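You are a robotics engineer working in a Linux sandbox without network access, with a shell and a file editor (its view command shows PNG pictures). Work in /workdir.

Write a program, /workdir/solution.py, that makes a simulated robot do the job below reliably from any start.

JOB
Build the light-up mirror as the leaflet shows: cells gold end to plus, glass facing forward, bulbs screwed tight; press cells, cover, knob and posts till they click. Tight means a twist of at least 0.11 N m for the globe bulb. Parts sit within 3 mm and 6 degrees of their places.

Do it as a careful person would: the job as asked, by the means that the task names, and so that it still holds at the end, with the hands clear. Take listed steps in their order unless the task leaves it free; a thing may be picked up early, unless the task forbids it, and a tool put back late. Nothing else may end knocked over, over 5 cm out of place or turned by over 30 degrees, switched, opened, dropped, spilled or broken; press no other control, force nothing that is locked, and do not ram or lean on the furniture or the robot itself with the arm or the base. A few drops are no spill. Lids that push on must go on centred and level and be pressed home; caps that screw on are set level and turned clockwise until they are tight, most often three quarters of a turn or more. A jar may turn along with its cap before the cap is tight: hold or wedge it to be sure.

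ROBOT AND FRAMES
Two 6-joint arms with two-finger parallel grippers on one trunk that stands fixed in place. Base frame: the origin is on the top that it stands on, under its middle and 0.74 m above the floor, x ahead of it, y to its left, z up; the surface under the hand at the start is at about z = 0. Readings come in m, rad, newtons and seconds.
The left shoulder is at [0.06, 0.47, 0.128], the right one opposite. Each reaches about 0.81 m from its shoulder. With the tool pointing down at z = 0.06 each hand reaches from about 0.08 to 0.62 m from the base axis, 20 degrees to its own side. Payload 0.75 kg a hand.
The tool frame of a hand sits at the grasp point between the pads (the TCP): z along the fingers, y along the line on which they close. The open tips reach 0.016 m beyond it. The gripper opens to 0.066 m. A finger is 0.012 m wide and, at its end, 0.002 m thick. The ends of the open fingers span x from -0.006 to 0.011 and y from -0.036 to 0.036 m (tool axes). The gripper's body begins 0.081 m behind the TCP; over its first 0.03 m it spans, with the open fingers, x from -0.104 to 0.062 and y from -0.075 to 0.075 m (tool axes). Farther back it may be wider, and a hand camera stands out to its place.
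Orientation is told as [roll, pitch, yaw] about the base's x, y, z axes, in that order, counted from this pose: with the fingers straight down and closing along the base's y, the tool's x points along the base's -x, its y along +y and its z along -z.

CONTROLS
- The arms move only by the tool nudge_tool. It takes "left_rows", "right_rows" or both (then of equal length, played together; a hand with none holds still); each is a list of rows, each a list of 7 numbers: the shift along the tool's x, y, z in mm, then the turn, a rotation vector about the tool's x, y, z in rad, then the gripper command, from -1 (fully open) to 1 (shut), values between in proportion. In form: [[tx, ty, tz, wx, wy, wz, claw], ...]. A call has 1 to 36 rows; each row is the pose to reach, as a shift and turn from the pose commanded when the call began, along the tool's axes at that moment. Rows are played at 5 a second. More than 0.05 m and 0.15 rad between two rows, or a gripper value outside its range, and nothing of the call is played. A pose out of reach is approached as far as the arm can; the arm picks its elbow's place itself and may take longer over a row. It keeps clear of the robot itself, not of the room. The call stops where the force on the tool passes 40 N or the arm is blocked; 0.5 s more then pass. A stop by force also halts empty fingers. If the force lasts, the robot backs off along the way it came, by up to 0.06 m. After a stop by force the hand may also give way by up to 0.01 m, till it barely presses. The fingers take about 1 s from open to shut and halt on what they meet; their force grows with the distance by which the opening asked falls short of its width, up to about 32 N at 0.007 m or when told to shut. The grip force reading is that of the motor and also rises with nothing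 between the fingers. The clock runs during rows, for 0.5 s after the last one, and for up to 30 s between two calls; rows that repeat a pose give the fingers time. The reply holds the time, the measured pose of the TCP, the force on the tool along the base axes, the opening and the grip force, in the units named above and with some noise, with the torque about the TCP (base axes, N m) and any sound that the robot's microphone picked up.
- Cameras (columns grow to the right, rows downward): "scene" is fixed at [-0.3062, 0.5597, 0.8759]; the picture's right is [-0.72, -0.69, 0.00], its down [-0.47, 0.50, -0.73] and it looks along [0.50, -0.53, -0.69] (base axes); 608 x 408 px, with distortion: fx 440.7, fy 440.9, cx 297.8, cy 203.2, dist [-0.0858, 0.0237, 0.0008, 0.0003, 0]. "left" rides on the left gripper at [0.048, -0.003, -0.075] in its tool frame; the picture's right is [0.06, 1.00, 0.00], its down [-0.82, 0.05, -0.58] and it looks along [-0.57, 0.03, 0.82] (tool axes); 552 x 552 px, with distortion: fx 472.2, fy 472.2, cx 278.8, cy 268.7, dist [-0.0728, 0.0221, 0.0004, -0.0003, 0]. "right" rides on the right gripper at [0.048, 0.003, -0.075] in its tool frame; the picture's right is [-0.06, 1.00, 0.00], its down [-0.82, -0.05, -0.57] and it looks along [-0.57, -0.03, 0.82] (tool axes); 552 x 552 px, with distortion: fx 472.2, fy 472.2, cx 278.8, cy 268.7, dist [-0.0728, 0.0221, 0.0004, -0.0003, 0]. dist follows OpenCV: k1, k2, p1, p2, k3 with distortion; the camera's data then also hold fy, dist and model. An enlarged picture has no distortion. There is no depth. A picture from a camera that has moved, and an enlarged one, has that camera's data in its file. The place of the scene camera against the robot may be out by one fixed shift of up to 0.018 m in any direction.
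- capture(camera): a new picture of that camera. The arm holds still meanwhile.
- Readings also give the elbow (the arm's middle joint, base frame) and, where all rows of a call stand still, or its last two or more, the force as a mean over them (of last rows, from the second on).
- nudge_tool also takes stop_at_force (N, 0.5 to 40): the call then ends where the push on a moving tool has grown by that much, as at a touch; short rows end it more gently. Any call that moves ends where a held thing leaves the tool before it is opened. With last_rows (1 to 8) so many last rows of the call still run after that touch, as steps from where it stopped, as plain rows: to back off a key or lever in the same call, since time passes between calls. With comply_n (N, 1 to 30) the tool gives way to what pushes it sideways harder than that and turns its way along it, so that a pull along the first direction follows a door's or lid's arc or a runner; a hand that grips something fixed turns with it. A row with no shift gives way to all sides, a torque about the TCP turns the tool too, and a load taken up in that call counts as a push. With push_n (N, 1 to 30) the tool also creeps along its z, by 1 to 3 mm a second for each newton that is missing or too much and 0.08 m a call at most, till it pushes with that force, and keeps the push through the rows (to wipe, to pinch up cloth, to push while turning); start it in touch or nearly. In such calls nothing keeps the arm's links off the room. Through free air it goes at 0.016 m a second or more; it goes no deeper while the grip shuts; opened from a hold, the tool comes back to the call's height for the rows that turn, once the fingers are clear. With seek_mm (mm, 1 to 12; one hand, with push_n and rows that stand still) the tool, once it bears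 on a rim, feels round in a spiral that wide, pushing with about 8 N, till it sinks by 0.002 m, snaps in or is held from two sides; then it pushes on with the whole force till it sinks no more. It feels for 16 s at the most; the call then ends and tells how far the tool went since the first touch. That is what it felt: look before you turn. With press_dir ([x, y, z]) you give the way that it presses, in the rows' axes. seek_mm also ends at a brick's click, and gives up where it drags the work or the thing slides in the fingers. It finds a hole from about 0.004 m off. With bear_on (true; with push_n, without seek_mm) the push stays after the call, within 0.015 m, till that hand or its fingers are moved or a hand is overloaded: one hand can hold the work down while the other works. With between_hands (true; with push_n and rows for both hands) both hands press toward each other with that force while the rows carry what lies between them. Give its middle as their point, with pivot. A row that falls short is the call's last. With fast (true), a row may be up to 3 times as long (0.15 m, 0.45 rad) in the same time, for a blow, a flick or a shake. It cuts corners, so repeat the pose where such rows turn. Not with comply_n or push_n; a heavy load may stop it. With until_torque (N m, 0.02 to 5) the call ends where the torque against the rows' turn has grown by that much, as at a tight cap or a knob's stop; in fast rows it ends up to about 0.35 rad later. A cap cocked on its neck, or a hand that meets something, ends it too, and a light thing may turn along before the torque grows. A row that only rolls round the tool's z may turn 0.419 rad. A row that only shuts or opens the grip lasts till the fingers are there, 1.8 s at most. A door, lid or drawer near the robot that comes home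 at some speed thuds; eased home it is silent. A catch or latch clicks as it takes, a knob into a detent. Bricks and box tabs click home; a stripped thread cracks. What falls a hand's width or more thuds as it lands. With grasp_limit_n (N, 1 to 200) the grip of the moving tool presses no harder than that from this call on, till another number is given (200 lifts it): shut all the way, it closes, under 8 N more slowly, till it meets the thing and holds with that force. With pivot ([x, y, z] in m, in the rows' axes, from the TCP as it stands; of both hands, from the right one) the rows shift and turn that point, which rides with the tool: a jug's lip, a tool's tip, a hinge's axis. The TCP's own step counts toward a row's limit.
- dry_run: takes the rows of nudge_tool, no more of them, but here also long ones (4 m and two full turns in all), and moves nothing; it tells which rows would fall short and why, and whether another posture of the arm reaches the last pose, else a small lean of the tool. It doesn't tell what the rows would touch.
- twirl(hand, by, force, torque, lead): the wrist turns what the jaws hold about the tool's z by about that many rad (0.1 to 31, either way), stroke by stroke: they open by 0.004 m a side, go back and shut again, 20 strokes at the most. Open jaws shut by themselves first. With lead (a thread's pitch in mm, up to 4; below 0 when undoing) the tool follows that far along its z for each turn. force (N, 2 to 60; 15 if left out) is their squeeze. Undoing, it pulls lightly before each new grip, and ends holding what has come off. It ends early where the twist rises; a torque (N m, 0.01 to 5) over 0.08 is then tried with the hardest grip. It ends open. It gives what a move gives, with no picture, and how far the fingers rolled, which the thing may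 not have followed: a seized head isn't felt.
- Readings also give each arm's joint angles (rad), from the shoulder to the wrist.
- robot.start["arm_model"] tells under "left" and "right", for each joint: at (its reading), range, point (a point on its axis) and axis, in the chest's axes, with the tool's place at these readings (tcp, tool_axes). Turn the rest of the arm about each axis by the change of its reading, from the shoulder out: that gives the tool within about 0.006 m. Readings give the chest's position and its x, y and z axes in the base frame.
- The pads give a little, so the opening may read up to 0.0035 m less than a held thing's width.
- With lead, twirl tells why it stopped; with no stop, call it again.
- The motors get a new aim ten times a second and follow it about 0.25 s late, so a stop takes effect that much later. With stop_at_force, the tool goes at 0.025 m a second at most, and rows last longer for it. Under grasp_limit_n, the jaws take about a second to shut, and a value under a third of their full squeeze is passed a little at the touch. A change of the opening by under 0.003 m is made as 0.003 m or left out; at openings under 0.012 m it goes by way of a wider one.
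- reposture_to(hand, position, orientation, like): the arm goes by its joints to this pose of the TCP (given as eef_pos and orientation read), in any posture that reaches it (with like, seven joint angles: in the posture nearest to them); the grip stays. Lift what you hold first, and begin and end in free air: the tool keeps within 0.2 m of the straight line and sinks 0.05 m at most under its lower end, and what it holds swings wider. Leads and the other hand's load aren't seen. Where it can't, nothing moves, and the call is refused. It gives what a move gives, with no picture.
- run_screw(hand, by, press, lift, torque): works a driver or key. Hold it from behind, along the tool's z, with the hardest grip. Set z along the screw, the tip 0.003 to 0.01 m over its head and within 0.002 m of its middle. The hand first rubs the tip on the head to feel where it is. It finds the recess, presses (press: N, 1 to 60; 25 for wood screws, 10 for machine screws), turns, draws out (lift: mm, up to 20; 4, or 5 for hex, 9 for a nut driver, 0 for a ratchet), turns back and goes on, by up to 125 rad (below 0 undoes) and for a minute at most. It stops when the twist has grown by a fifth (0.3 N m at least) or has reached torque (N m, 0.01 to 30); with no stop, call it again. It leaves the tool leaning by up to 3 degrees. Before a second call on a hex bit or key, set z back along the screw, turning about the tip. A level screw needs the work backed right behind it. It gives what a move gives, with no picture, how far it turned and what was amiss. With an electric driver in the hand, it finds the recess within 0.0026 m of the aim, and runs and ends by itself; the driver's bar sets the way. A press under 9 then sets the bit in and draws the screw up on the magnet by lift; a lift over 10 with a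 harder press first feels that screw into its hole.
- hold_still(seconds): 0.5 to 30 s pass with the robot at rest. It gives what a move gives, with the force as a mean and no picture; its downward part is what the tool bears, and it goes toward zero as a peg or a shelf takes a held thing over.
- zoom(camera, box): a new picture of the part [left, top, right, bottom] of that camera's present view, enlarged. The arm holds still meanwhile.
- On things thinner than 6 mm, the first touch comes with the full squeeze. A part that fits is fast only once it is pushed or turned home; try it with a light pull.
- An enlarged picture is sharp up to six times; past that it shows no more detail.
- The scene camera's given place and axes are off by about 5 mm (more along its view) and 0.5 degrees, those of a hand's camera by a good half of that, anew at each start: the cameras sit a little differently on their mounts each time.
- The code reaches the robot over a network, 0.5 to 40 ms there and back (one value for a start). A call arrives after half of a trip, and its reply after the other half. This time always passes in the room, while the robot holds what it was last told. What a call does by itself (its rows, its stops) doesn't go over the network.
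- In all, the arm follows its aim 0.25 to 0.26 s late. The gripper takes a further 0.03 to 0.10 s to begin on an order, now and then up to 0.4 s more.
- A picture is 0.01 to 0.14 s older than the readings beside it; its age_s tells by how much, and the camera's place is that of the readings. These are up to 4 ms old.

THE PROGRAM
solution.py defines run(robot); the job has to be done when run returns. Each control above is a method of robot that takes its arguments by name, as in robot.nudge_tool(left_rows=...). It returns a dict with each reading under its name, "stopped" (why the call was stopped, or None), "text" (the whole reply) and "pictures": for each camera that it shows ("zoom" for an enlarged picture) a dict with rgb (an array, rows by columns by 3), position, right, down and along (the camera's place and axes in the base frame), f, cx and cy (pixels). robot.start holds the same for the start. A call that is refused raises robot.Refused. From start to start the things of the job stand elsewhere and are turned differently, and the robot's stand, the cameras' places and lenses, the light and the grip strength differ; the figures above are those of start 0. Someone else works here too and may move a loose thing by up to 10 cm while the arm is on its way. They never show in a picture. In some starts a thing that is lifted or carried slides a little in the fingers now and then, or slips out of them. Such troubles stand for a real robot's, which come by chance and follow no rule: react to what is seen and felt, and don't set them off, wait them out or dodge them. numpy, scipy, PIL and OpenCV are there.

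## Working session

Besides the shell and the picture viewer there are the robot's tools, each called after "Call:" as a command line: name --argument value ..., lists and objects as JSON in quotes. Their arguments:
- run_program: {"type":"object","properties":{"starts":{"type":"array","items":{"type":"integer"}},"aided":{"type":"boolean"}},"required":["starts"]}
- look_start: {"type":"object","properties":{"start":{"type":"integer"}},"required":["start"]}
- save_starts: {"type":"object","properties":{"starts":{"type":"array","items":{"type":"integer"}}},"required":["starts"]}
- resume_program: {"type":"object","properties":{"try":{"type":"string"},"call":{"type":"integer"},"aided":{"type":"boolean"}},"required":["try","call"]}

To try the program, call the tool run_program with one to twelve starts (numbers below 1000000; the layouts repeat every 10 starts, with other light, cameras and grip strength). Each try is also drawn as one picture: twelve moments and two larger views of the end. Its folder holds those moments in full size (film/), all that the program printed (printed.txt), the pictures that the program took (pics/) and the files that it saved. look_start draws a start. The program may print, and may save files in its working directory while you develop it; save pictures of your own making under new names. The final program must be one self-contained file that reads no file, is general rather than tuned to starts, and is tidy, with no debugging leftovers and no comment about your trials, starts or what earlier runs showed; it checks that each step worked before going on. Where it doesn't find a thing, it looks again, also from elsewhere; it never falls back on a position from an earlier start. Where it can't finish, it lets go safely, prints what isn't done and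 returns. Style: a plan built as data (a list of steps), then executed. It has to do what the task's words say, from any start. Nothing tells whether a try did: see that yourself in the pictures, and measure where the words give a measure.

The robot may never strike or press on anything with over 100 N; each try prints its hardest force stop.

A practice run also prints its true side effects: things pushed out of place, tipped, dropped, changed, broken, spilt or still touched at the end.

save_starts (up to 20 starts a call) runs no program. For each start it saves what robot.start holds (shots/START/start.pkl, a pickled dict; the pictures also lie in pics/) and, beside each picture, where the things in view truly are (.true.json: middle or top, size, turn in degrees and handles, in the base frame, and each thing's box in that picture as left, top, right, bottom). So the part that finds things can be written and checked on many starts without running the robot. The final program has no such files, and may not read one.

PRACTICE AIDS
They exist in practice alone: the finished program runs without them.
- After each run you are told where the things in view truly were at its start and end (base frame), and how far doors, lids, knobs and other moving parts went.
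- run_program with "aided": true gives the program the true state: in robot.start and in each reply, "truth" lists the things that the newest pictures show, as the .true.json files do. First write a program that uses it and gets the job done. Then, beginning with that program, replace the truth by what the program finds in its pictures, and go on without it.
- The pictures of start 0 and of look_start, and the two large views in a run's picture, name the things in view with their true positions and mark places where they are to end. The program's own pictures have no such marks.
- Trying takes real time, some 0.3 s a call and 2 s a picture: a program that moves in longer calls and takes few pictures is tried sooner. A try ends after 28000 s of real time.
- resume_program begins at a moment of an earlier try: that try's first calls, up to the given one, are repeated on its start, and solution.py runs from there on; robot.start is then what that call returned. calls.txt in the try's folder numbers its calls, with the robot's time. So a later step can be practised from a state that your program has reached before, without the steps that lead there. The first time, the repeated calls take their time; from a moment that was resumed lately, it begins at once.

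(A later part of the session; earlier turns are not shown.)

```bash
cd /workdir; cat src/s3_arm.py
```

```text
# ---------------------------------------------------------------- arms

JOINTS = [0, 1, 3, 4, 5, 6]
STIFFNESS = np.array([43, 265, 227, 15, 74, 10]) * 1000.0       # N mm per rad
SLACK = np.array([1.2, 1.2, 1.5, 4, 4, 4]) / 1000               # joint errors that change with the posture
SIDEWAYS = np.array([1, 0, 0, 1, 0, 1], bool)                   # joints that may rest while the hand goes down
MOUNT = spread((2.3, 2.3, 3.5), 0.4)                            # how far a hand's camera may be from its given place
OPEN = 66.0
PADS, TIPS = np.array([2.5, 0, 8]), np.array([3.5, 0, 16])     # in the tool frame
FINGERS_DOWN = turned(Y, np.pi)
FINGER = [(x, y, 16) for x in (-2.5, 9.7) for y in (-0.8, 3.8)] + [(x, y, -15) for x in (-14, 17) for y in (0, 17)] \
    + [(x, y, z) for x in (-28, 31) for y in (2, 27) for z in (-48, -80)]
TIP_BALLS = np.array([(3.5, 2, 11, 4.5), (3, 4, 3, 7), (2, 8, -12, 11)])
FINGER_BALLS = np.array([(-9, 12, -32, 13), (11, 12, -32, 13), (-15, 14, -55, 15), (17, 14, -55, 15)])
HAND_BALLS = np.array([(x, y, -92, 17) for x in (-9, 9) for y in (-62, -37, -12, 12, 37, 62)]
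                      + [(48, 0, -78, 15), (-78, 14, -122, 30), (-78, -14, -122, 30), (0, 0, -130, 36), (0, 0, -180, 40)])


def pointing(place, heading, lean=0.0):
    """A tool pose whose camera looks towards heading and whose fingers lean that way (degrees)."""
    return pose(place, Z * heading * DEG) @ turned(Y, -lean * DEG) @ FINGERS_DOWN


def reading(reply, side):
    roll, pitch, yaw = reply[side + "_orientation"]
    place = np.array(reply[side + "_eef_pos"]) * 1000
    return pose(place, Z * yaw) @ turned(Y, pitch) @ turned(X, roll) @ FINGERS_DOWN


class Arm:
    """One arm. Poses are true poses of the tool, as far as they are known; joints are as the motors read."""

    def __init__(self, cell, side):
        start, belief = cell.robot.start, cell.belief
        model, chest = start["arm_model"][side], np.array(start["chest position"]) * 1000
        self.cell, self.side = cell, side
        self.home, self.limits = np.array(model["at"])[JOINTS], np.array(model["range"])[JOINTS]
        self.pivots = np.array(model["point"])[JOINTS] * 1000 + chest
        self.axes = np.array([unit(axis) for axis in np.array(model["axis"])[JOINTS]])
        self.twists = np.array([np.r_[np.c_[np.cross(np.eye(3), axis), np.cross(pivot, axis)], np.zeros((1, 4))]
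                                for pivot, axis in zip(self.pivots, self.axes)])
        self.tool = frame(*model["tool_axes"], np.array(model["tcp"]) * 1000 + chest)
        self.foot = np.array([(*self.pivots[0, :2], z, radius) for z, radius in ((0, 85), (50, 70), (110, 55))])
        self.base = Link(belief, np.eye(4), spread((3, 3, 2), (0.5, 0.5, 0.7)))
        self.offsets = Link(belief, np.eye(4), np.array([1, 1, 1, 3, 3, 3]) * DEG)
        self.slack = Link(belief, np.eye(4), SLACK)
        self.camera = Camera(belief, side, start["pictures"][side], self, reading(start, side), MOUNT)
        self.fingers = Thing(belief, "fingers", None, self, pose(), spread(0.05, 0.02))
        self.joints, self.fingers.known = self.home, True
        self.read(start)
        self.aim, self.lag, self.trend, self.command = self.joints, np.zeros(6), np.zeros(6), None
        self.drag = np.array([[-3, -26, -9, -3, -4, -3], [3, 0, 5, 3, 4, 3]]) / 1000
        self.opening, self.adrift = OPEN, True

    # kinematics

    def _chain(self, joints):
        """The tool's pose, and a point on and the axis of each joint."""
        angles = (joints - self.home)[:, None, None]
        steps = np.eye(4) + np.sin(angles) * self.twists + (1 - np.cos(angles)) * self.twists @ self.twists
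        for k in range(1, 6):
            steps[k] = steps[k - 1] @ steps[k]
        pivots = (steps[:, :3, :3] @ self.pivots[:, :, None])[..., 0] + steps[:, :3, 3]
        return steps[5] @ self.tool, pivots, (steps[:, :3, :3] @ self.axes[:, :, None])[..., 0]

    def _invert(self, goal, joints):
        for _ in range(25):
            m, pivots, axes = self._chain(joints)
            miss = np.r_[goal[:3, 3] - m[:3, 3], rotation_vector(goal @ inverse(m))]
            if norm(miss[:3]) < 0.01 and norm(miss[3:]) < 5e-5:
                return joints
            step = np.linalg.lstsq(np.c_[np.cross(axes, m[:3, 3] - pivots), axes].T, miss, rcond=None)[0]
            joints = joints + step * min(1, 0.4 / abs(step).max())
        return None

    def _true_chain(self, joints):
        base = pose(self.base.error[:3], self.base.error[3:])
        m, pivots, axes = self._chain(joints + self.offsets.error + self.slack.error)
        return base @ m, apply(base, pivots), axes @ base[:3, :3].T

    def locate(self):
        m, pivots, axes = self._true_chain(self.joints)
        jacobian = self.base.after(None)[1]
        jacobian[:, self.offsets.at] = jacobian[:, self.slack.at] = np.c_[np.cross(pivots, axes), axes].T
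        return m, jacobian

    def pose_at(self, joints):
        return self._true_chain(joints)[0]

    @property
    def pose(self):
        return self.pose_at(self.joints)

    @property
    def pads(self):
        """The frame whose x-y plane lies between the pads, with its x level."""
        across = self.pose[:3, 1]
        level = np.cross(Z, across)
        return frame(level, np.cross(across, level), across, apply(self.pose, PADS))

    def solve(self, goal, near=None, margin=0.04):
        """The joints that truly put the tool at goal, or None."""
        error = self.offsets.error + self.slack.error
        if near is None:
            bearing = np.arctan2(*(goal[:2, 3] - self.pivots[0, :2])[::-1])
            sideways = pose(turn=-Z * bearing)[:3, :3] @ goal[:3, 1]
            roll = np.arctan2(-sideways[0], sideways[1]) * -(self.axes[5] @ self.tool[:3, 2])
            near = np.array([bearing * self.axes[0, 2], 0, 1.8, 0, 1.3, roll])
        joints = self._invert(inverse(pose(self.base.error[:3], self.base.error[3:])) @ goal, near + error)
        return joints - error if joints is not None and self.allows(joints - error, margin) else None

    def allows(self, joints, margin):
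        """Whether the joints are within their ranges, with wrist and elbow bent."""
        inside = (joints > self.limits[:, 0] + margin) & (joints < self.limits[:, 1] - margin)
        return inside.all() and joints[4] > 0.2 and joints[2] > 0.15

    # the room that it takes

    def balls(self, joints, opening=None, tips=True):
        """Balls (centre, radius) that enclose the fingers, the rest of the hand and the arm."""
        m, pivots, _ = self._true_chain(joints)
        half = (self.width if opening is None else opening) / 2
        finger = np.vstack([TIP_BALLS, FINGER_BALLS]) if tips else FINGER_BALLS
        hand = np.vstack([(finger + (0, half, 0, 0)) * (1, k, 1, 1) for k in (1, -1)] + [HAND_BALLS])
        limbs = np.vstack([np.linspace(pivots[1], pivots[2], 6)[3:], np.linspace(pivots[2], pivots[4], 6)])
        return np.vstack([np.c_[apply(m, hand[:, :3]), hand[:, 3]], np.c_[limbs, np.full(9, 42)]])

    def bodies(self, camera):
        """What of this arm may stand in a camera's way, as poses with solids."""
        m = self.pose
        bodies = [(m @ pose(Y * k * self.width / 2), [solid]) for k, solid in zip((1, -1), FINGER_SOLIDS)]
        if camera is not self.camera:
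            _, pivots, _ = self._true_chain(self.joints)
            limbs = [Solid(np.vstack([p + corners([-38] * 3, [38] * 3) for p in pivots[[a, b]]])) for a, b in ((1, 2), (2, 4))]
            bodies += [(m, HAND_SOLIDS), (np.eye(4), limbs)]
        return bodies

    # moving

    def read(self, reply):
        joints = np.array(reply[self.side + "_joint angles"])[JOINTS]
        finer = self._invert(reading(reply, self.side), joints)
        joints = finer if finer is not None and abs(finer - joints).max() < 0.02 else joints
        self.slack.fade(np.exp(-norm(joints - self.joints) / 0.7), SLACK)
        self.joints, self.width = joints, reply[self.side + "_width"] * 1000
        self.force, self.torque = norm(reply[self.side + "_ft_force"]), reply[self.side + "_wrist_torque"][2]

    def synchronise(self):
        """Makes the commanded pose known, in free air."""
        m = self._chain(self.joints)[0]
        r = (m @ FINGERS_DOWN)[:3, :3]
        angles = [np.arctan2(r[2, 1], r[2, 2]), -np.arcsin(r[2, 0]), np.arctan2(r[1, 0], r[0, 0])]
        self.aim, self.lag = self.joints, np.zeros(6)
        self.cell.call("reposture_to", hand=self.side, position=list(m[:3, 3] / 1000), orientation=angles,
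                       like=list(np.insert(self.joints, 2, 0)))
        self.command, self.adrift = m, False

    def _drag(self, joints):
        """How far the command must lead each joint against friction, going down and going up."""
        pivots = self._chain(joints)[1]
        return self.drag * (1, norm((pivots[4] - pivots[1])[:2]) / 400, 1, 1, 1, 1)

    def play(self, path, leads=None, **options):
        """Plays one row for each set of joints. The command leads them by their friction, and further by leads.
        False if the torque that was asked for ended it."""
        commands, last = [], self.command
        for k, joints in enumerate(path):
            self.aim, self.trend = joints, np.clip(self.trend + joints - self.aim, -0.001, 0.001)
            self.lag = np.select([self.trend <= -0.001, self.trend >= 0.001], self._drag(joints), self.lag)
            lead = self.lag + (0 if leads is None else leads[k])
            command = self._chain(np.clip(joints + lead, *(self.limits + (0.012, -0.012)).T))[0]
            step = inverse(last) @ command
            count = int(max(norm(step[:3, 3]) / 48, norm(rotation_vector(step)) / 0.145)) + 1
            commands += [last @ pose(step[:3, 3] * i / count, rotation_vector(step) * i / count) for i in range(1, count + 1)]
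            commands[-1] = last = command
        for done in range(0, len(commands), 36):
            steps = [inverse(self.command) @ command for command in commands[done:done + 36]]
            rows = [[*map(float, np.r_[s[:3, 3], rotation_vector(s)]), 1 - self.opening / 33] for s in steps]
            reply = self.cell.call("nudge_tool", **{self.side + "_rows": rows}, **options)
            if "until_torque" in options and "torque" in str(reply["stopped"]):
                return False
            if reply["stopped"] or "out of reach" in reply["text"]:
                self.lose_track()
                raise Trouble(f"the {self.side} arm was stopped")
            self.command = commands[done + len(steps) - 1]
        return True

    def lose_track(self):
        """After a stop of either arm, the commanded pose is known only roughly."""
        self.command, self.aim, self.adrift = self._chain(self.joints)[0], self.joints, True
        self.lag, self.trend = np.zeros((2, 6))

    def grip(self, opening, force=200):
        self.opening = float(np.clip(opening, 0, OPEN))
        for _ in range(3):
            before = self.width
            rows = [[0, 0, 0, 0, 0, 0, 1 - self.opening / 33]] * 2
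            self.cell.call("nudge_tool", **{self.side + "_rows": rows}, grasp_limit_n=force)
            if abs(self.width - self.opening) < 1.5 or abs(self.width - before) < 0.5:
                break

    def straight(self, goal, step=6.0):
        """The joints along a straight line from the present aim to goal."""
        start = self.pose_at(self.aim)
        way = inverse(start) @ goal
        count = int(max(norm(way[:3, 3]) / step, norm(rotation_vector(way)) * 150 / step)) + 1
        path = [self.aim]
        for share in np.arange(1, count + 1) / count:
            path.append(self.solve(start @ pose(way[:3, 3] * share, rotation_vector(way) * share), path[-1], 0.015))
            if path[-1] is None:
                raise NoWay(f"the {self.side} arm cannot reach")
        return path[1:]

    def slide(self, goal, step=6.0):
        path = self.straight(goal, step)
        self.play(path + path[-1:])

    def rise(self, height, step=6.0):
        self.slide(raised(self.pose_at(self.aim), height), step)

    def settle(self, goal, sway=0.02):
        """Comes to rest at goal from a little above, with every joint turning the way it will on going down,
        and learns from the miss how the friction holds the joints back."""
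        joints, above = self.solve(goal, self.aim, 0.02), self.solve(raised(goal, 10), self.aim, 0.0)
        if joints is None or above is None:
            raise NoWay(f"the {self.side} arm cannot reach")
        back = 1.5 * (above - joints)
        back = np.where(back < -0.002, -1, 1) * np.maximum(abs(back), sway * np.array([0.8, 0.6, 0.8, 1, 1, 1]))
        if self.pose_at(joints + back)[2, 3] < goal[2, 3] + 6:
            back += above - joints
        start = np.clip(joints + back, *(self.limits + (0.012, -0.012)).T)
        self.play([*np.linspace(self.aim, start, 4)[1:], *np.linspace(start, joints, 9), *[joints] * 3])
        way, scale = ((back < 0).astype(int), np.arange(6)), self._drag(joints)[0] / self.drag[0]
        self.drag[way] += np.clip(np.where(SIDEWAYS, 0.3, 0.45) * (joints - self.joints) / scale, -0.012, 0.012)
        self.drag += np.maximum(0, self.drag[0] - self.drag[1] + 0.001) * [[-0.5], [0.5]]

    def steady(self, goal, play, marks=((0, 0, 0),)):
        """Settles again and again, till these points of the tool frame lie within play of their aim, seen from above."""
        for attempt in range(8):
            self.settle(goal)
            miss = apply(self.pose, marks) - apply(goal, marks)
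            note("   steady", miss.ravel(), (self.joints - self.aim) * 1000)
            if norm(miss[:, :2], axis=1).max() < play * (0.8 + attempt / 10) and abs(miss[:, 2]).max() < 2.5:
                break
        self.aim = np.where(SIDEWAYS, self.joints, self.aim)
        self.lag[SIDEWAYS] = self.trend[SIDEWAYS] = 0

    def roll(self, angle, drop=0.0, step=0.3, **options):
        """Turns the last joint clockwise, seen from above, while the hand sinks by drop. False if it was stopped."""
        end = self.solve(raised(self.pose_at(self.aim), -drop), self.aim, 0.0) if drop else self.aim
        end = end + np.eye(6)[5] * angle * np.sign(self.axes[5] @ self.tool[:3, 2])
        path = list(np.linspace(self.aim, end, int(abs(angle) / step) + 2)[1:])
        return self.play(path + path[-1:], **options)

    def twist(self, torque):
        """Turns on, bit by bit, till the hand bears that torque at rest, and relaxes. Tells whether it got there."""
        for _ in range(30):
            self.roll(0.012)
            note("twist", self.joints[5], self.torque)
            if reached := self.torque > torque:
                break
        self.roll(-0.8 * abs(self.aim[5] - self.joints[5]))
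        return reached

    def bearing(self):
        """About how hard the hand bears down, in N, from how far it is held above its aim."""
        m, pivots, axes = self._true_chain(self.joints)
        give = (np.cross(axes, m[:3, 3] - pivots)[:, 2] ** 2 / STIFFNESS).sum()
        return (m[2, 3] - self.pose_at(self.aim)[2, 3]) / max(give, 0.6)

    def _level(self):
        """Takes the height that the hand has for its aim."""
        place = self.pose_at(self.aim)
        joints = self.solve(raised(place, self.pose[2, 3] - place[2, 3]), self.aim, 0.0)
        self.aim = self.aim if joints is None else joints

    def ease(self):
        """Ceases to bear down: each joint rests where it is."""
        self.aim, self.trend, self.lag = self.joints, np.zeros(6), self._drag(self.joints).mean(0)
        self.play([self.aim] * 2)

    def bear_down(self, at, until):
        """Bears down ever harder on the point at, without straying sideways, until that function is true."""
        trim, lead = np.zeros((2, 6))
        for force in range(6, 49, 3):
            self._level()
            if until() or self.force > 33:
                break
            _, pivots, axes = self._true_chain(self.aim)
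            trim += 0.5 * (self.aim - self.joints)
            before, lead = lead, trim - force * np.cross(axes, at - pivots)[:, 2] / STIFFNESS
            self.play([self.aim] * 4, [(before + lead) / 2] + [lead] * 3)
            note("press", force, self.force, self.pose[:3, 3] - self.pose_at(self.aim)[:3, 3], self.cell.heard)
        self.play([self.aim] * 3, [lead / 2, 0, 0])

    def travel(self, goal, margins=(22, 15, 9)):
        """Goes to goal through free air, the slower the less room there is."""
        joints = self.solve(goal)
        if joints is None:
            raise NoWay(f"the {self.side} arm cannot reach")
        if self.adrift:
            self.synchronise()
        margin, stops = next(((m, stops) for m in margins if (stops := self.cell.route(self, joints, m))), (0, None))
        if not stops:
            raise NoWay(f"the {self.side} arm has no free way")
        note(f"narrow way {margin}" if margin < 22 else None)
        path, last = [], self.aim
        for stop in stops:
            path += list(np.linspace(last, stop, int(self.span(last, stop) / (2 * margin - 6)) + 2)[1:])
            last = stop
        path[-1:] = list(np.linspace(path[-2] if len(path) > 1 else self.aim, joints, 3)[1:])
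        self.play(path + [joints])

    def span(self, a, b):
        """About how far the hand goes between two sets of joints."""
        reach = norm((self._chain((a + b) / 2)[0][:3, 3] - self.pivots[0])[:2])
        return norm((b - a) * (reach, reach, 350, 280, 280, 280))


FINGER_SOLIDS = [Solid(np.array(FINGER) * (1, k, 1)) for k in (1, -1)]
HAND_SOLIDS = [Solid(corners(*box)) for box in (((-24, -78, -106), (24, 78, -74)), ((20, -14, -100), (66, 14, -64)),
                                                ((-106, -34, -150), (-45, 34, -95)), ((-40, -40, -230), (40, 40, -100)))]
```

```bash
cd /workdir; cat src/s4_cell.py
```

```text
# ---------------------------------------------------------------- the work cell

WORK_AREA = np.array([200.0, 0, 25]), (140, 400)    # middle and half size of the table within reach
POLE = np.array([(0, 0, z, 52) for z in (0, 50)] + [(-0.4 * k, 0, 80 + k, 42) for k in range(0, 500, 40)])
AFAR = np.array([-300.0, 200, 500])                 # any eye from which to take points of an outline
FLAT = spread((1, 1, 0), (0, 0, 0.4))               # how well a thing on the table stays put
HOLDER_TURNS = np.arange(-36, 37, 4) * DEG


class Cell:
    """The robot and the things round it."""

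    def __init__(self, robot):
        self.robot, self.belief = robot, Belief()
        self.arms = [Arm(self, side) for side in ("left", "right")]
        self.scene = Camera(self.belief, "scene", robot.start["pictures"]["scene"], None, np.eye(4), spread(11, 0.5))
        self.table = Thing(self.belief, "table", None)
        self.things, self.holders, self.backdrop, self.heard = [], [], [], []
        self.nests = defaultdict(list)      # for each kind of part, the hosts and places that are made for it
        self.vision, self.chance, self.resting = Vision(self), np.random.default_rng(0), True

    def call(self, control, **arguments):
        reply = getattr(self.robot, control)(**arguments)
        if control != "zoom":
            self.resting = False
            for arm in self.arms:
                arm.read(reply)
                if reply["stopped"]:
                    arm.lose_track()
        if reply.get("heard"):
            self.heard.append(reply["heard"])
        return reply

    def come_to_rest(self):
        """Waits till the arms have ceased to sway, so that their readings go with the next picture."""
        for _ in range(0 if self.resting else 4):
            before = [arm.joints for arm in self.arms]
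            self.call("hold_still", seconds=0.5)
            sway = max(arm.span(joints, arm.joints) for arm, joints in zip(self.arms, before))
            self.resting = sway < 0.45
            if sway < 1.2:
                break

    def add(self, name, shape, parent=None, place=np.eye(4), deviation=FLAT):
        self.things.append(Thing(self.belief, name, shape, parent, place, deviation))
        self.nests[name].append((parent, place))
        return self.things[-1]

    def other(self, arm):
        return self.arms[1 - self.arms.index(arm)]

    def nearest_arms(self, place):
        return sorted(self.arms, key=lambda arm: norm(arm.pivots[0] - place[:3, 3]))

    def contents(self, holder):
        return [thing for thing in self.things if thing.parent is holder]

    def family(self, thing):
        """A thing with all that rests in it."""
        return [thing] + [member for part in self.contents(thing) for member in self.family(part)]

    # keeping clear

    def clearance(self, ignore, balls=POLE):
        """A function that tells about how far each of some points is from the nearest thing or ball."""
        solids = [(t.pose, solid) for t in self.things if t.known and t not in ignore for solid in t.shape.solids]
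        faces = [solid.faces @ inverse(place) for place, solid in solids + self.backdrop] + [np.array([[0, 0, 0, np.inf]])]
        firsts, faces = np.cumsum([0] + [len(f) for f in faces[:-1]]), np.vstack(faces)

        def distances(points):
            to_solids = np.maximum.reduceat(points @ faces[:, :3].T + faces[:, 3], firsts, axis=1).min(1)
            return np.minimum(to_solids, (cdist(points, balls[:, :3]) - balls[:, 3]).min(1))
        return distances

    def gauge(self, arm, ignore=(), opening=None, others=(), alone=False, tips=True):
        """A function that tells, for joints of the arm, the least gap between it (with its load) and all else."""
        load, other = self.contents(arm), self.other(arm)
        postures = () if alone else (other.joints, *others)
        distances = self.clearance([*load, *ignore], np.vstack([POLE, arm.foot, other.foot] + [other.balls(j) + (0, 0, 0, 10) for j in postures]))
        carried = [apply(inverse(arm.pose) @ t.pose, t.shape.outline(AFAR)[0][::9]) for t in load if t not in ignore]
        carried = np.vstack(carried + [np.zeros((0, 3))])

        def gap(joints):
            balls = arm.balls(joints, opening, tips)
            if len(carried):
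                balls = np.vstack([balls, np.c_[apply(arm.pose_at(joints), carried), np.zeros(len(carried))]])
            return (np.minimum(distances(balls[:, :3]), balls[:, 2]) - balls[:, 3]).min()
        return gap

    def route(self, arm, goal, margin):
        """Stops, in joints, of a way to goal that keeps that margin from everything, except near its ends; or None."""
        gap = self.gauge(arm)
        start = arm.aim
        least = [min(margin, gap(end) - 1.5) for end in (start, goal)]

        def clear(a, b):
            count = int(arm.span(a, b) / (margin / 2)) + 2
            for joints in self.chance.permutation(np.linspace(a, b, count)):
                needed = min(low + margin * arm.span(end, joints) / 150 for end, low in zip((start, goal), least))
                if gap(joints) < min(margin, needed):
                    return False
            return True

        def exits(end):
            """Joints, above and nearer to the shoulder, that can be reached straight from end."""
            m = arm.pose_at(end)
            inward = (arm.pivots[0] - m[:3, 3]) * (1, 1, 0)
            shifts = [Z * up + inward * share for up in (15, 45, 90, 140, 200) for share in (0, 0.12, 0.3)]
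            found = [arm.solve(pose(shift) @ m, end) for shift in shifts]
            return [end] + [joints for joints in found if joints is not None and clear(end, joints)]

        if gap(goal) < -3:
            return None
        if clear(start, goal):
            return [goal]
        ups, downs = exits(start), exits(goal)
        ways = [[up, down] for up in ups for down in downs]
        for scatter in (0.1, 0.2, 0.3, 0.4, 0.5):
            for way in sorted(ways, key=lambda w: sum(map(arm.span, [start, *w], [*w, goal]))):
                if all(map(clear, way, way[1:])):
                    return [*way, goal]
            ways = []
            for _ in range(80):
                up, down = self.chance.choice(ups), self.chance.choice(downs)
                between = up + (down - up) * self.chance.uniform(0, 1, 6) + self.chance.normal(0, scatter, 6) * (1, 1, 1, 0, 1, 0)
                ways += [[up, between, down]] if arm.allows(between, 0.05) else []
        return None

    def withdraw(self, arm):
        """Takes an arm to its own side, out of the other's way."""
        side = np.sign(arm.pivots[0, 1])
        rest = pointing(arm.pivots[0] * (1, 1, 0) + (230, -side * 90, 290), -side * 35)
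        if norm(arm.pose[:3, 3] - rest[:3, 3]) > 40:
            arm.travel(rest)

    # looking

    def view(self, arm, target, bearing, elevation, distance):
        """The tool pose from which the arm's camera sees target, looking towards bearing and down by elevation."""
        forward = pose(turn=Z * bearing * DEG)[:3, :3] @ (np.cos(elevation * DEG), 0, -np.sin(elevation * DEG))
        tool = pointing((0, 0, 0), bearing, 90 - elevation - 33)
        return pose(target - forward * distance - apply(tool, arm.camera.link.anchor[:3, 3])) @ tool

    def tour(self, arm, target, things, count, distances=(170, 215, 270), elevations=(20, 35, 50, 65), margin=22, others=()):
        """Takes the arm to well separated places from which it sees most of the things near target, and yields at each."""
        gap = self.gauge(arm, others=others)
        points = np.vstack([target] + [apply(t.pose, t.shape.outline(AFAR)[0]) for t in things])
        points = points[np.argsort(norm(points - target, axis=1))[:len(points) // 2 + 1:3]]
        bodies = [(t.pose, t.shape.solids) for t in self.things if t.known and t not in things]
        bodies += self.other(arm).bodies(arm.camera)
        outward = np.arctan2(*(target - arm.pivots[0])[1::-1]) / DEG
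        offers = []
        for bearing in outward + np.arange(-75, 76, 15):
            for elevation in elevations:
                for distance in distances:
                    tool = self.view(arm, target, bearing, elevation, distance)
                    joints = arm.solve(tool, margin=0.1)
                    room = 0 if joints is None or joints[4] < 0.35 else gap(joints)
                    if room < margin:
                        continue
                    eye = (tool @ arm.camera.link.anchor)[:3, 3]
                    merit = (0.05 + unhidden(eye, points, bodies).mean()) * (distances[0] / distance) ** 0.8
                    merit *= (1 - abs(elevation - elevations[1]) / 150) * min(1, room / 50) ** 0.4
                    offers.append((merit, unit(eye - target), tool))
                    break
        seen = []
        while offers and len(seen) < count:
            offers.sort(key=lambda offer: offer[0] * min([1.0] + [norm(offer[1] - direction) for direction in seen]))
            _, direction, tool = offers.pop()
            try:
                arm.travel(tool, (22,))
            except NoWay:
                continue
            seen.append(direction)
            yield

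    def calibrate(self, arm):
        """Finds how the hand's camera sits against the fingers: the best match from many first guesses."""
        views, results, fingers = [], [], arm.fingers
        for opening in (36, OPEN):
            arm.grip(opening)
            views.append((self.vision.snap(arm.camera), finger_shape(arm.width)))
        undo = self.vision.remember(fingers)
        while len(results) < 300 and not any(match > 1.95 for match, _ in results):
            guess, match = self.belief.mean.copy(), 0
            guess[arm.camera.link.at] = self.chance.normal(0, MOUNT * 1.2)
            for picture, shape in views:
                fingers.shape = shape
                match += self.vision.fit(picture, [fingers], guess, 7)[fingers].edges
                guess = None
            results.append((match, self.vision.remember(fingers)))
            note(DBG.setdefault("cal", []).append((match, arm.camera.link.error[:3].copy())))
            undo()
        max(results, key=first)[1]()
        note("calibration", calsum())

    def pin(self, picture, holder):
        """Fits a picture of a holder, and searches if the nearest match is poor. Tells how well it matches."""
        undo = self.vision.remember(holder)
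        sight = self.vision.fit(picture)[holder]
        if sight.edges < 0.8:
            undo()
            self.vision.acquire(picture, self.family(holder), holder.pose, 70, np.arange(-12, 13, 3) * DEG, 3)
            sight = self.vision.fit(picture)[holder]
        return sight.edges

    def survey(self):
        """Finds the holders and what is in them from afar, or else by going over the table with a hand's camera."""
        middle, reach = WORK_AREA
        for camera in chain([self.scene], self.sweep(middle + Y * 250), self.sweep(middle - Y * 250), self.sweep(middle)):
            picture = self.vision.snap(camera, *((middle, 700) if camera is self.scene else ()))
            for holder in self.holders:
                if not holder.known:
                    holder.hang(None, pose(middle * (1, 1, 0)), FLAT)
                    self.vision.acquire(picture, self.family(holder), pose(middle), reach, HOLDER_TURNS, 5, FLAT * 30)
            if all(holder.known for holder in self.holders):
                return
        raise Trouble("the kit is not to be seen")

    def sweep(self, target, things=(), count=2, distances=(340, 390, 290), elevations=(50, 65, 80)):
        """Takes a hand that holds nothing to places well above target, and yields its camera at each."""
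        arm = min((arm for arm in self.arms if not self.contents(arm)), key=lambda arm: norm(arm.pivots[0] - target))
        if not self.contents(self.other(arm)):
            self.withdraw(self.other(arm))
        for _ in self.tour(arm, target, things, count, distances, elevations, 40):
            yield arm.camera

    def check_holder(self, holder, picture, sights):
        """Searches for a holder that the picture should show and does not. Tells whether it is found to have moved."""
        bar = sights[holder].quality + 0.1 if sights[holder].good else 0
        if sights[holder].length < 150 or bar > 0.75:
            return False
        return self.vision.acquire(picture, self.family(holder), holder.pose, 120, HOLDER_TURNS, 5, FLAT * 30, bar) > 0

    def holder_under(self, point):
        """The holder that a point is over, or the table."""
        return next((h for h in self.holders if h.shape.solids[0].gap(apply(inverse(h.pose), point * (1, 1, 0))) < 1), self.table)

    def heights(self, points):
        """The height of the holder or table under each point."""
        heights = np.zeros(len(points))
        for holder in self.holders:
            slab = holder.shape.solids[0]
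            heights[slab.gap(apply(inverse(holder.pose), points * (1, 1, 0))) < 1] = slab.corners[:, 2].max()
        return heights

    def free_places(self, part):
        """Poses, picked by chance, in which a part could rest clear of all else, each with what it would rest on."""
        middle, reach = WORK_AREA
        rests, outline = part.shape.rests, part.shape.outline(AFAR)[0][::9]
        distances = {holder: self.clearance([part, holder]) for holder in (self.table, *self.holders[1:])}
        for spot in middle + self.chance.uniform(-0.9, 0.9, (1500, 3)) * (*reach, 0):
            spot[2], holder = self.heights(spot[None])[0], self.holder_under(spot)
            place = part.shape.resting(rests[self.chance.integers(len(rests))], self.chance.uniform(0, 7), spot)
            points = apply(place, outline)
            if holder in distances and distances[holder](points).min() > 20:
                if (self.heights(spot + 1.2 * (points - spot)) == spot[2]).all():
                    yield holder, place

    def take_stock(self, picture):
        """Fits a picture, and searches it for holders that have moved."""
        sights = self.vision.fit(picture)
        if any([self.check_holder(holder, picture, sights) for holder in self.holders]):
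            sights = self.vision.fit(picture)
        return sights

    def hunt(self, part, spot):
        """Searches for a part near spot, from afar and then from close by. Tells whether it is found."""
        hunt, part.known = Hunt(self, part), False
        for camera in chain(self.sweep(spot, count=3), [self.scene]):
            picture = self.vision.snap(camera, *((spot, 420) if camera is self.scene else ()))
            self.take_stock(picture)
            hunt.add(picture)
        nests = [host.pose @ place for host, place in self.nests[part.name]]
        places = hunt.refine(hunt.scan(spot, 170, 5) + nests + [part.pose])
        note("hunt", part.name, [show(p) for p in places])
        part.hang(self.table, places[0], FLAT)
        part.known, spot, count = True, part.middle, 0
        for camera in self.sweep(spot, [part], 4, (190, 240, 300), (35, 50, 65)):
            picture = self.vision.snap(camera, spot, 110 + 2 * norm(np.ptp(part.shape.corners(), axis=0)))
            self.vision.fit(picture, [t for t in self.things if t is not part])
            hunt.add(picture)
            count += 1
        places = hunt.refine(places + hunt.scan(spot, 24, 3) + [nest for nest in nests if norm(nest[:3, 3] - spot) < 80])
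        part.hang(self.holder_under(apply(places[0], part.shape.middle())), places[0], spread(0.7, 2))
        part.known = hunt.match(places[0]) > 0.5
        note("hunted", part.name, count, hunt.match(places[0]), [show(p) for p in places], keep_hunt(hunt))
        return part.known

    def confirm(self, thing, spot):
        """Looks from several sides near spot till a picture shows a thing at its believed place."""
        for camera in chain(self.sweep(spot, [thing], 3), [self.scene]):
            sight = self.take_stock(self.vision.snap(camera, *((spot, 350) if camera is self.scene else ())))[thing]
            if sight.good and sight.quality > 0.6:
                return True
        return False

    def find(self, thing, loose):
        """Makes sure of a thing's place; a loose one may lie anywhere on the table."""
        spots = [WORK_AREA[0] + (x, y, 0) for y in (-150, 150, -400, 400) for x in (-90, 90)]
        spots.sort(key=lambda spot: norm(spot - thing.middle))
        if not (thing.known and self.confirm(thing, thing.middle)):
            search = self.hunt if loose else self.confirm
            if not any(search(thing, spot) for spot in [thing.middle * (1, 1, 0) + Z * 25] + spots):
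                raise Lost(f"the {thing.name} is not to be seen")
        for arm in self.arms:
            if not self.contents(arm):
                self.withdraw(arm)
```

```bash
cd /workdir; sed -n 1,330p src/s5_job.py
```

```text
# ---------------------------------------------------------------- the plan

@dataclass(frozen=True)
class Kind:
    """How a kind of part is held and fitted."""
    holds: tuple            # the points that the fingers may close on, the best first
    width: float            # how wide the part is there
    lift: float             # how far it must rise to leave its tray
    depth: float            # how far above its seat it first meets what takes it
    marks: tuple            # the points of it that must find their way in
    shy: float = 3.0        # how far above its seat it may stop before it is pressed
    play: float = 0.8       # how far the marks may be off for a try
    headings: tuple = (90, -90)
    turns: tuple = (0,)     # turns about z that leave the part the same
    deep: float = 0.0       # how far the middle of the pads goes past the point that they close on
    room: tuple = (9, 7)    # how far each finger stands off it on taking it and at the seat

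    @cached_property
    def grasps(self):
        """Poses of the tool in the part's frame, each with a cost."""
        return [(1.5 * rank, pointing(hold, heading, lean) @ pose(Z * self.deep - PADS))
                for (rank, hold), lean, heading in product(enumerate(self.holds), LEANS, self.headings)]


ROUND, FOOT = tuple(range(0, 360, 30)), ((0, 0, 0),)
KINDS = {
    "cell": Kind(((0, 0, 0), (0, 18, 0), (0, -18, 0)), 18, 25, 23, ((0, -32, 0), (0, 32, 0)), 7, deep=-4, room=(9, 2)),
    "cover": Kind(((0, 0, 18),), 12, 20, 6, ((0, -40, 0), (0, 40, 0)), turns=(0, 180)),
    "knob": Kind(((0, 0, 8),), 26, 25, 11, FOOT, headings=ROUND, deep=-3),
    "post": Kind(((0, 0, 122), (0, 0, 80)), 22, 35, 24, FOOT, 6, headings=(90, -90, 0, 180), turns=(0, 180)),
    "mirror": Kind(((0, 0, 97),), 6, 35, 131, ((0, -92, 0), (0, 92, 0)), play=1.2),
    "rail": Kind(((0, 0, 14),), 32, 20, 11, ((0, -100, 0), (0, 100, 0)), turns=(0, 180)),
    "bulb": Kind(((0, 0, 40.5),), 33, 35, 7.5, FOOT, 2, headings=ROUND, turns=ROUND, deep=7.5),
    "magnifier": Kind(((0, 0, 70.2),), 56, 35, 24, FOOT, headings=(0, 180), deep=12, room=(5, 5)),
}
LEANS = (0, 10, 18, 26, -15, -25, 35, -35, 45, -45, 55, -55, 65, -65, 90, -90, 135, -135, 180)


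@dataclass(frozen=True)
class Step:
    action: str             # "press" till it clicks, "set" in, or "screw" tight
    part: str
    host: str
    seat: tuple             # where the part ends, in its host's frame


PLAN = [
    Step("press", "cell", "plinth", (-9.5, 62, 15)),
    Step("press", "cell", "plinth", (-40.5, 62, 15)),
    Step("press", "cover", "plinth", (-25, 62, 24)),
    Step("press", "knob", "plinth", (-30, -30, 30.5)),
    Step("press", "post", "plinth", (45, -100, 6)),
    Step("press", "post", "plinth", (45, 100, 6)),
    Step("set", "mirror", "plinth", (45, 0, 30)),
    Step("set", "rail", "plinth", (45, 0, 150.2)),
    *[Step(action, "bulb", "rail", (0, y, z)) for y in (93, 31, -31, -93) for action, z in (("set", 23.5), ("screw", 15.4))],
    Step("set", "magnifier", "plinth", (-30, -92, 6)),
]


def lay_out(cell):
    """Puts the kit into the cell: the plinth, and the parts as they come in their two trays."""
    snug, lying = spread((0.6, 0.6, 0.15), (0.4, 0.4, 0.8)), spread((1, 1, 0.15), (0.2, 0.2, 1))
    plinth = cell.add("plinth", plinth_shape())
    small, large = cell.add("bulb tray", tray_shape()), cell.add("frame tray", tray_shape(half_y=88, top=24))
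    for y in (43, -43):
        cell.add("cell", cell_shape(), small, pose((-14, y, 31)), lying)
    cell.add("cover", cover_shape(), small, pose((-88, 35, 22)), lying)
    cell.add("knob", knob_shape(), small, pose((-88, -55, 22)), lying)
    for x in (45, 105):
        for y in (40, -40):
            cell.add("bulb", bulb_shape(), small, pose((x, y, 6)), snug)
    for x in (85, -85):
        cell.add("post", post_shape(), large, pose((x, 0, 6)), snug)
    cell.add("mirror", mirror_shape(), large, pose((0, 62, 6), Z * 90 * DEG), snug)
    cell.add("rail", rail_shape(), large, pose((0, -62, 24), Z * 90 * DEG), lying)
    cell.add("magnifier", magnifier_shape(), large, pose((0, 0, 6), Z * 90 * DEG), snug)
    cell.holders = [plinth, small, large]


# ---------------------------------------------------------------- doing a step

@dataclass
class Way:
    """A way to take a part somewhere."""
    cost: float
    arm: Arm
    grasp: np.ndarray       # the tool's pose in the part's frame
    opening: float
    end: np.ndarray


def fingertip(tool):
    """The height of the lowest corner of the fingertips."""
    return apply(tool, TIPS)[2] - 6 * abs(tool[2, 0])


def slant(tool):
    """How awkward it is that the fingers do not point straight down."""
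    sway, down = abs(tool[2, 1]), min(1, -tool[2, 2])
    return 3 * np.arccos(down) + 6 * sway if sway < 0.55 and down > 0.4 else np.inf


def strain(arm, tool, rise, gap):
    """How awkward it is for an arm to come down by rise to that pose of its tool."""
    if (low := arm.solve(tool, margin=0.08)) is None or (high := arm.solve(raised(tool, rise), low, 0.08)) is None:
        return np.inf
    if (gaps := np.array([gap(low), gap(high)])).min() < 0.5:
        return np.inf
    return slant(tool) + abs(low[5]) / 2 + (12 - gaps).clip(0).sum() / 8 + 2 * max(0, 0.9 - high[2])


GRIPPED = spread(1, (0.5, 1, 0.7))      # how a part may shift as the pads close on it
LET_GO = spread(1, 1)
GLOBE = (0, 0, 40.5)
STROKE = 2.8        # rad of one turn of the wrist
TWIST = 0.35        # N m that a bulb must take; 0.11 are asked for
TRIES = 9


class Fitting:
    """One part's way to its seat."""

    def __init__(self, cell, action, part, host, seat):
        self.cell, self.vision, self.action, self.part, self.host, self.seat = cell, cell.vision, action, part, host, seat
        self.kind = KINDS[part.name]
        self.depth, self.turns = self.kind.depth, self.kind.turns
        self.arm = self.grasp = self.home = None
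        self.finished, self.upright, self.tries, self.failed = False, True, 0, []

    @property
    def done(self):
        return self.finished and self.part.parent is self.host and self.over_seat

    @property
    def over_seat(self):
        return norm(self.misses()[:, :2], axis=1).max() < 12

    @property
    def seated(self):
        return norm(self.misses()[:, :2], axis=1).max() < 4 and abs(self.misses()[:, 2]).max() < max(4, self.kind.shy)

    @property
    def held(self):
        return self.arm is not None and self.part.parent is self.arm

    @property
    def gripped(self):
        return self.arm.width > max(1.2, self.kind.width / 2)

    def attempt(self):
        """Goes on from where the part is now."""
        self.tries += 1
        try:
            if self.tries > 1:
                self.recover()
            if self.action != "screw":
                self.bring()
            elif self.over_seat:
                self.screw()
            else:
                raise Trouble("it is not in its socket")
        except Lost:
            raise
        except (Trouble, self.cell.robot.Refused) as trouble:
            note(traceback.format_exc())
            print(f"{self.part.name}: {trouble}")
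        if self.tries >= TRIES and not self.done:
            raise Trouble(f"the {self.part.name} cannot be fitted")

    def bring(self):
        if self.held and not self.choose_seat():
            self.put_back()
        if not self.held and not self.seated:
            if not (way := self.way_to_seat(self.part.pose)):
                self.rearrange() or self.shove()
                return
            self.seat, self.upright = inverse(self.host.pose) @ way.end, True
            self.fetch(way)
        if self.held:
            self.insert()
            if self.action == "press":
                self.arm.bear_down(self.part.pose[:3, 3], lambda: self.clicked() or self.height() < -1.2)
            self.release()
        self.part.hang(self.host, self.part.pose, LET_GO) if self.part.parent is not self.host else None
        if self.action == "press" and not self.clicked():
            self.push_home()
        self.finished = True
        self.cell.heard.clear()

    def recover(self):
        """Finds out, after a trouble, where the part and its host are."""
        self.free_hand()
        self.cell.find(self.host if self.held else self.part, not self.held)

    def free_hand(self):
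        """Lifts the part clear, or takes the fingers off it if it is in its seat or no longer between them."""
        arm, part = self.arm, self.part
        if self.held:
            arm.grip(0)
            if self.gripped and not self.seated:
                self.lift()
                return
            part.hang(self.host if self.gripped else self.cell.table, part.pose, LET_GO)
            part.known = self.gripped
        if arm is not None and norm(arm.pose[:3, 3] - part.middle) < 120:
            if arm.width > 1.2:
                arm.grip(max(arm.width, self.kind.width + 2 * self.kind.room[1]))
            with suppress(NoWay):
                arm.rise(35)
            arm.grip(OPEN)

    def abandon(self):
        self.free_hand()
        if self.held:
            self.put_back()

    def put_back(self):
        """Puts the part back where it came from."""
        back = Fitting(self.cell, "set", self.part, *self.home)
        back.arm, back.grasp, back.home, back.depth = self.arm, self.grasp, self.home, self.kind.lift - 15
        back.turns = (0,)
        back.choose_seat()
        try:
            back.insert()
        except NoWay:
            raise
        except Trouble:
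            back.descend()
        back.let_go(self.part.pose, LET_GO)

    # taking

    def grasps(self, place):
        """The tool poses that hold the part where it has that pose, clear of what it lies on, each with a cost."""
        floor = apply(place, self.part.shape.corners())[:, 2].min() + 1.5
        for cost, grasp in self.kind.grasps:
            if slant(tool := place @ grasp) < np.inf:
                tool = tool @ pose(Z * max(0, floor - fingertip(tool)) / tool[2, 2])
                yield cost + 1.5 * sum(abs(apply(tool - other, AROUND)).max() < 9 for other in self.failed), tool

    def best_way(self, place, ends, rise):
        """The least awkward way to take the part from place and lower it by rise to one of these poses, or None.
        The more a pose is turned from the first, the more it costs."""
        kind, cell, motion = self.kind, self.cell, ends[0] @ inverse(place)
        grasps = sorted(((cost + slant(tool) + slant(motion @ tool), cost, tool) for cost, tool in self.grasps(place)), key=first)
        nested = any(norm((host.pose @ nest - place)[:3, 3]) < 12 for host, nest in cell.nests[self.part.name])
        for (room, tips), arm in product(((kind.room[0], True), (3, not nested)), cell.nearest_arms(place)):
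            best = Way(np.inf, arm, None, kind.width + 2 * room, None)
            at_start = cell.gauge(arm, [self.part], best.opening, alone=True, tips=tips)
            at_end = cell.gauge(arm, [self.part], kind.width + 4, alone=True, tips=False)
            for least, cost, tool in grasps:
                if least < best.cost and (cost := cost + strain(arm, tool, kind.lift + 10, at_start)) < best.cost:
                    grasp = inverse(place) @ tool
                    for end in ends:
                        total = cost + strain(arm, end @ grasp, rise, at_end) + 0.6 * norm(rotation_vector(inverse(end) @ ends[0]))
                        if total < best.cost:
                            best.cost, best.grasp, best.end = total, grasp, end
            if best.cost < np.inf:
                return best
        return None

    def way_to_seat(self, place):
        return self.best_way(place, [self.host.pose @ self.seat @ turned(Z, turn * DEG) for turn in self.turns], self.depth + 40)

    def rearrange(self):
        """Lays the part down in a place from which there is a way to its seat. Tells whether it could."""
        part, offers = self.part, []
        for holder, place in islice(self.cell.free_places(part), 200 if self.best_way(part.pose, [part.pose], 0) else 0):
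            if (way := self.best_way(part.pose, [place], 40)) and (onward := self.way_to_seat(place)):
                offers.append((way.cost + 2 * onward.cost, way, holder))
            if len(offers) == 6:
                break
        if offers:
            _, way, holder = min(offers, key=first)
            note("rearrange", len(offers), holder.name, show(way.end))
            self.fetch(way)
            self.home = holder, inverse(holder.pose) @ way.end
            self.put_back()
        return bool(offers)

    def shoves(self):
        """Ways to push the part, with shut fingers, along what it lies on to where it has more room."""
        cell, part = self.cell, self.part
        points, floor = apply(part.pose, part.shape.outline(AFAR)[0][::4]), cell.heights(part.middle[None])[0]
        distances = cell.clearance([part, cell.holder_under(part.middle)])
        gaps = {arm: cell.gauge(arm, [part], 0, alone=True) for arm in cell.arms}
        for along in circle(0, 1, Z, 48)[0]:
            for length in range(10, 200, 10):
                room = distances(points + along * length).min()
                if room < min(0, distances(points).min()) - 2 or room > 16 and length > 20:
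                    break
            if room > 16 and cell.heights(part.middle + along[None] * length)[0] <= floor:
                behind = part.middle + along * (((points - part.middle) @ along).min() - 15)
                behind[2] = max(floor + 4, part.middle[2] - 5)
                for arm, heading, lean in product(cell.arms, ROUND, (0, 20)):
                    tool = pointing(behind, heading, lean) @ pose(-TIPS)
                    path = [pose(along * share * (length + 10)) @ tool for share in (0, 0.5, 1)]
                    yield sum(strain(arm, stop, 40, gaps[arm]) for stop in path) + length / 40, arm, path[0], path[-1]

    def shove(self):
        cost, arm, start, end = min(self.shoves(), key=first, default=(np.inf, None, None, None))
        if cost == np.inf:
            raise Trouble("no grasp is within reach")
        note("shove", cost, arm.side, show(start), show(end))
        self.cell.withdraw(self.cell.other(arm))
        arm.grip(0)
        arm.travel(raised(start, 50))
        arm.steady(raised(start, 36), 1.5)
        arm.rise(start[2, 3] - arm.pose[2, 3], 4)
        self.part.known = False
        arm.slide(end @ inverse(start) @ arm.pose_at(arm.aim), 3)
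        arm.rise(50)
        arm.grip(OPEN)

    def headroom(self, tool):
        """How far the tool must rise for its fingertips to be clear above the part."""
        return apply(self.part.pose, self.part.shape.corners())[:, 2].max() - fingertip(tool) + 6

    def close_in(self, opening):
        """Brings the open fingers round the part."""
        part, arm = self.part, self.arm

        def above(height):
            return raised(part.pose @ self.grasp, height)
        top = self.headroom(above(0))
        self.cell.withdraw(self.cell.other(arm))
        arm.grip(OPEN)
```

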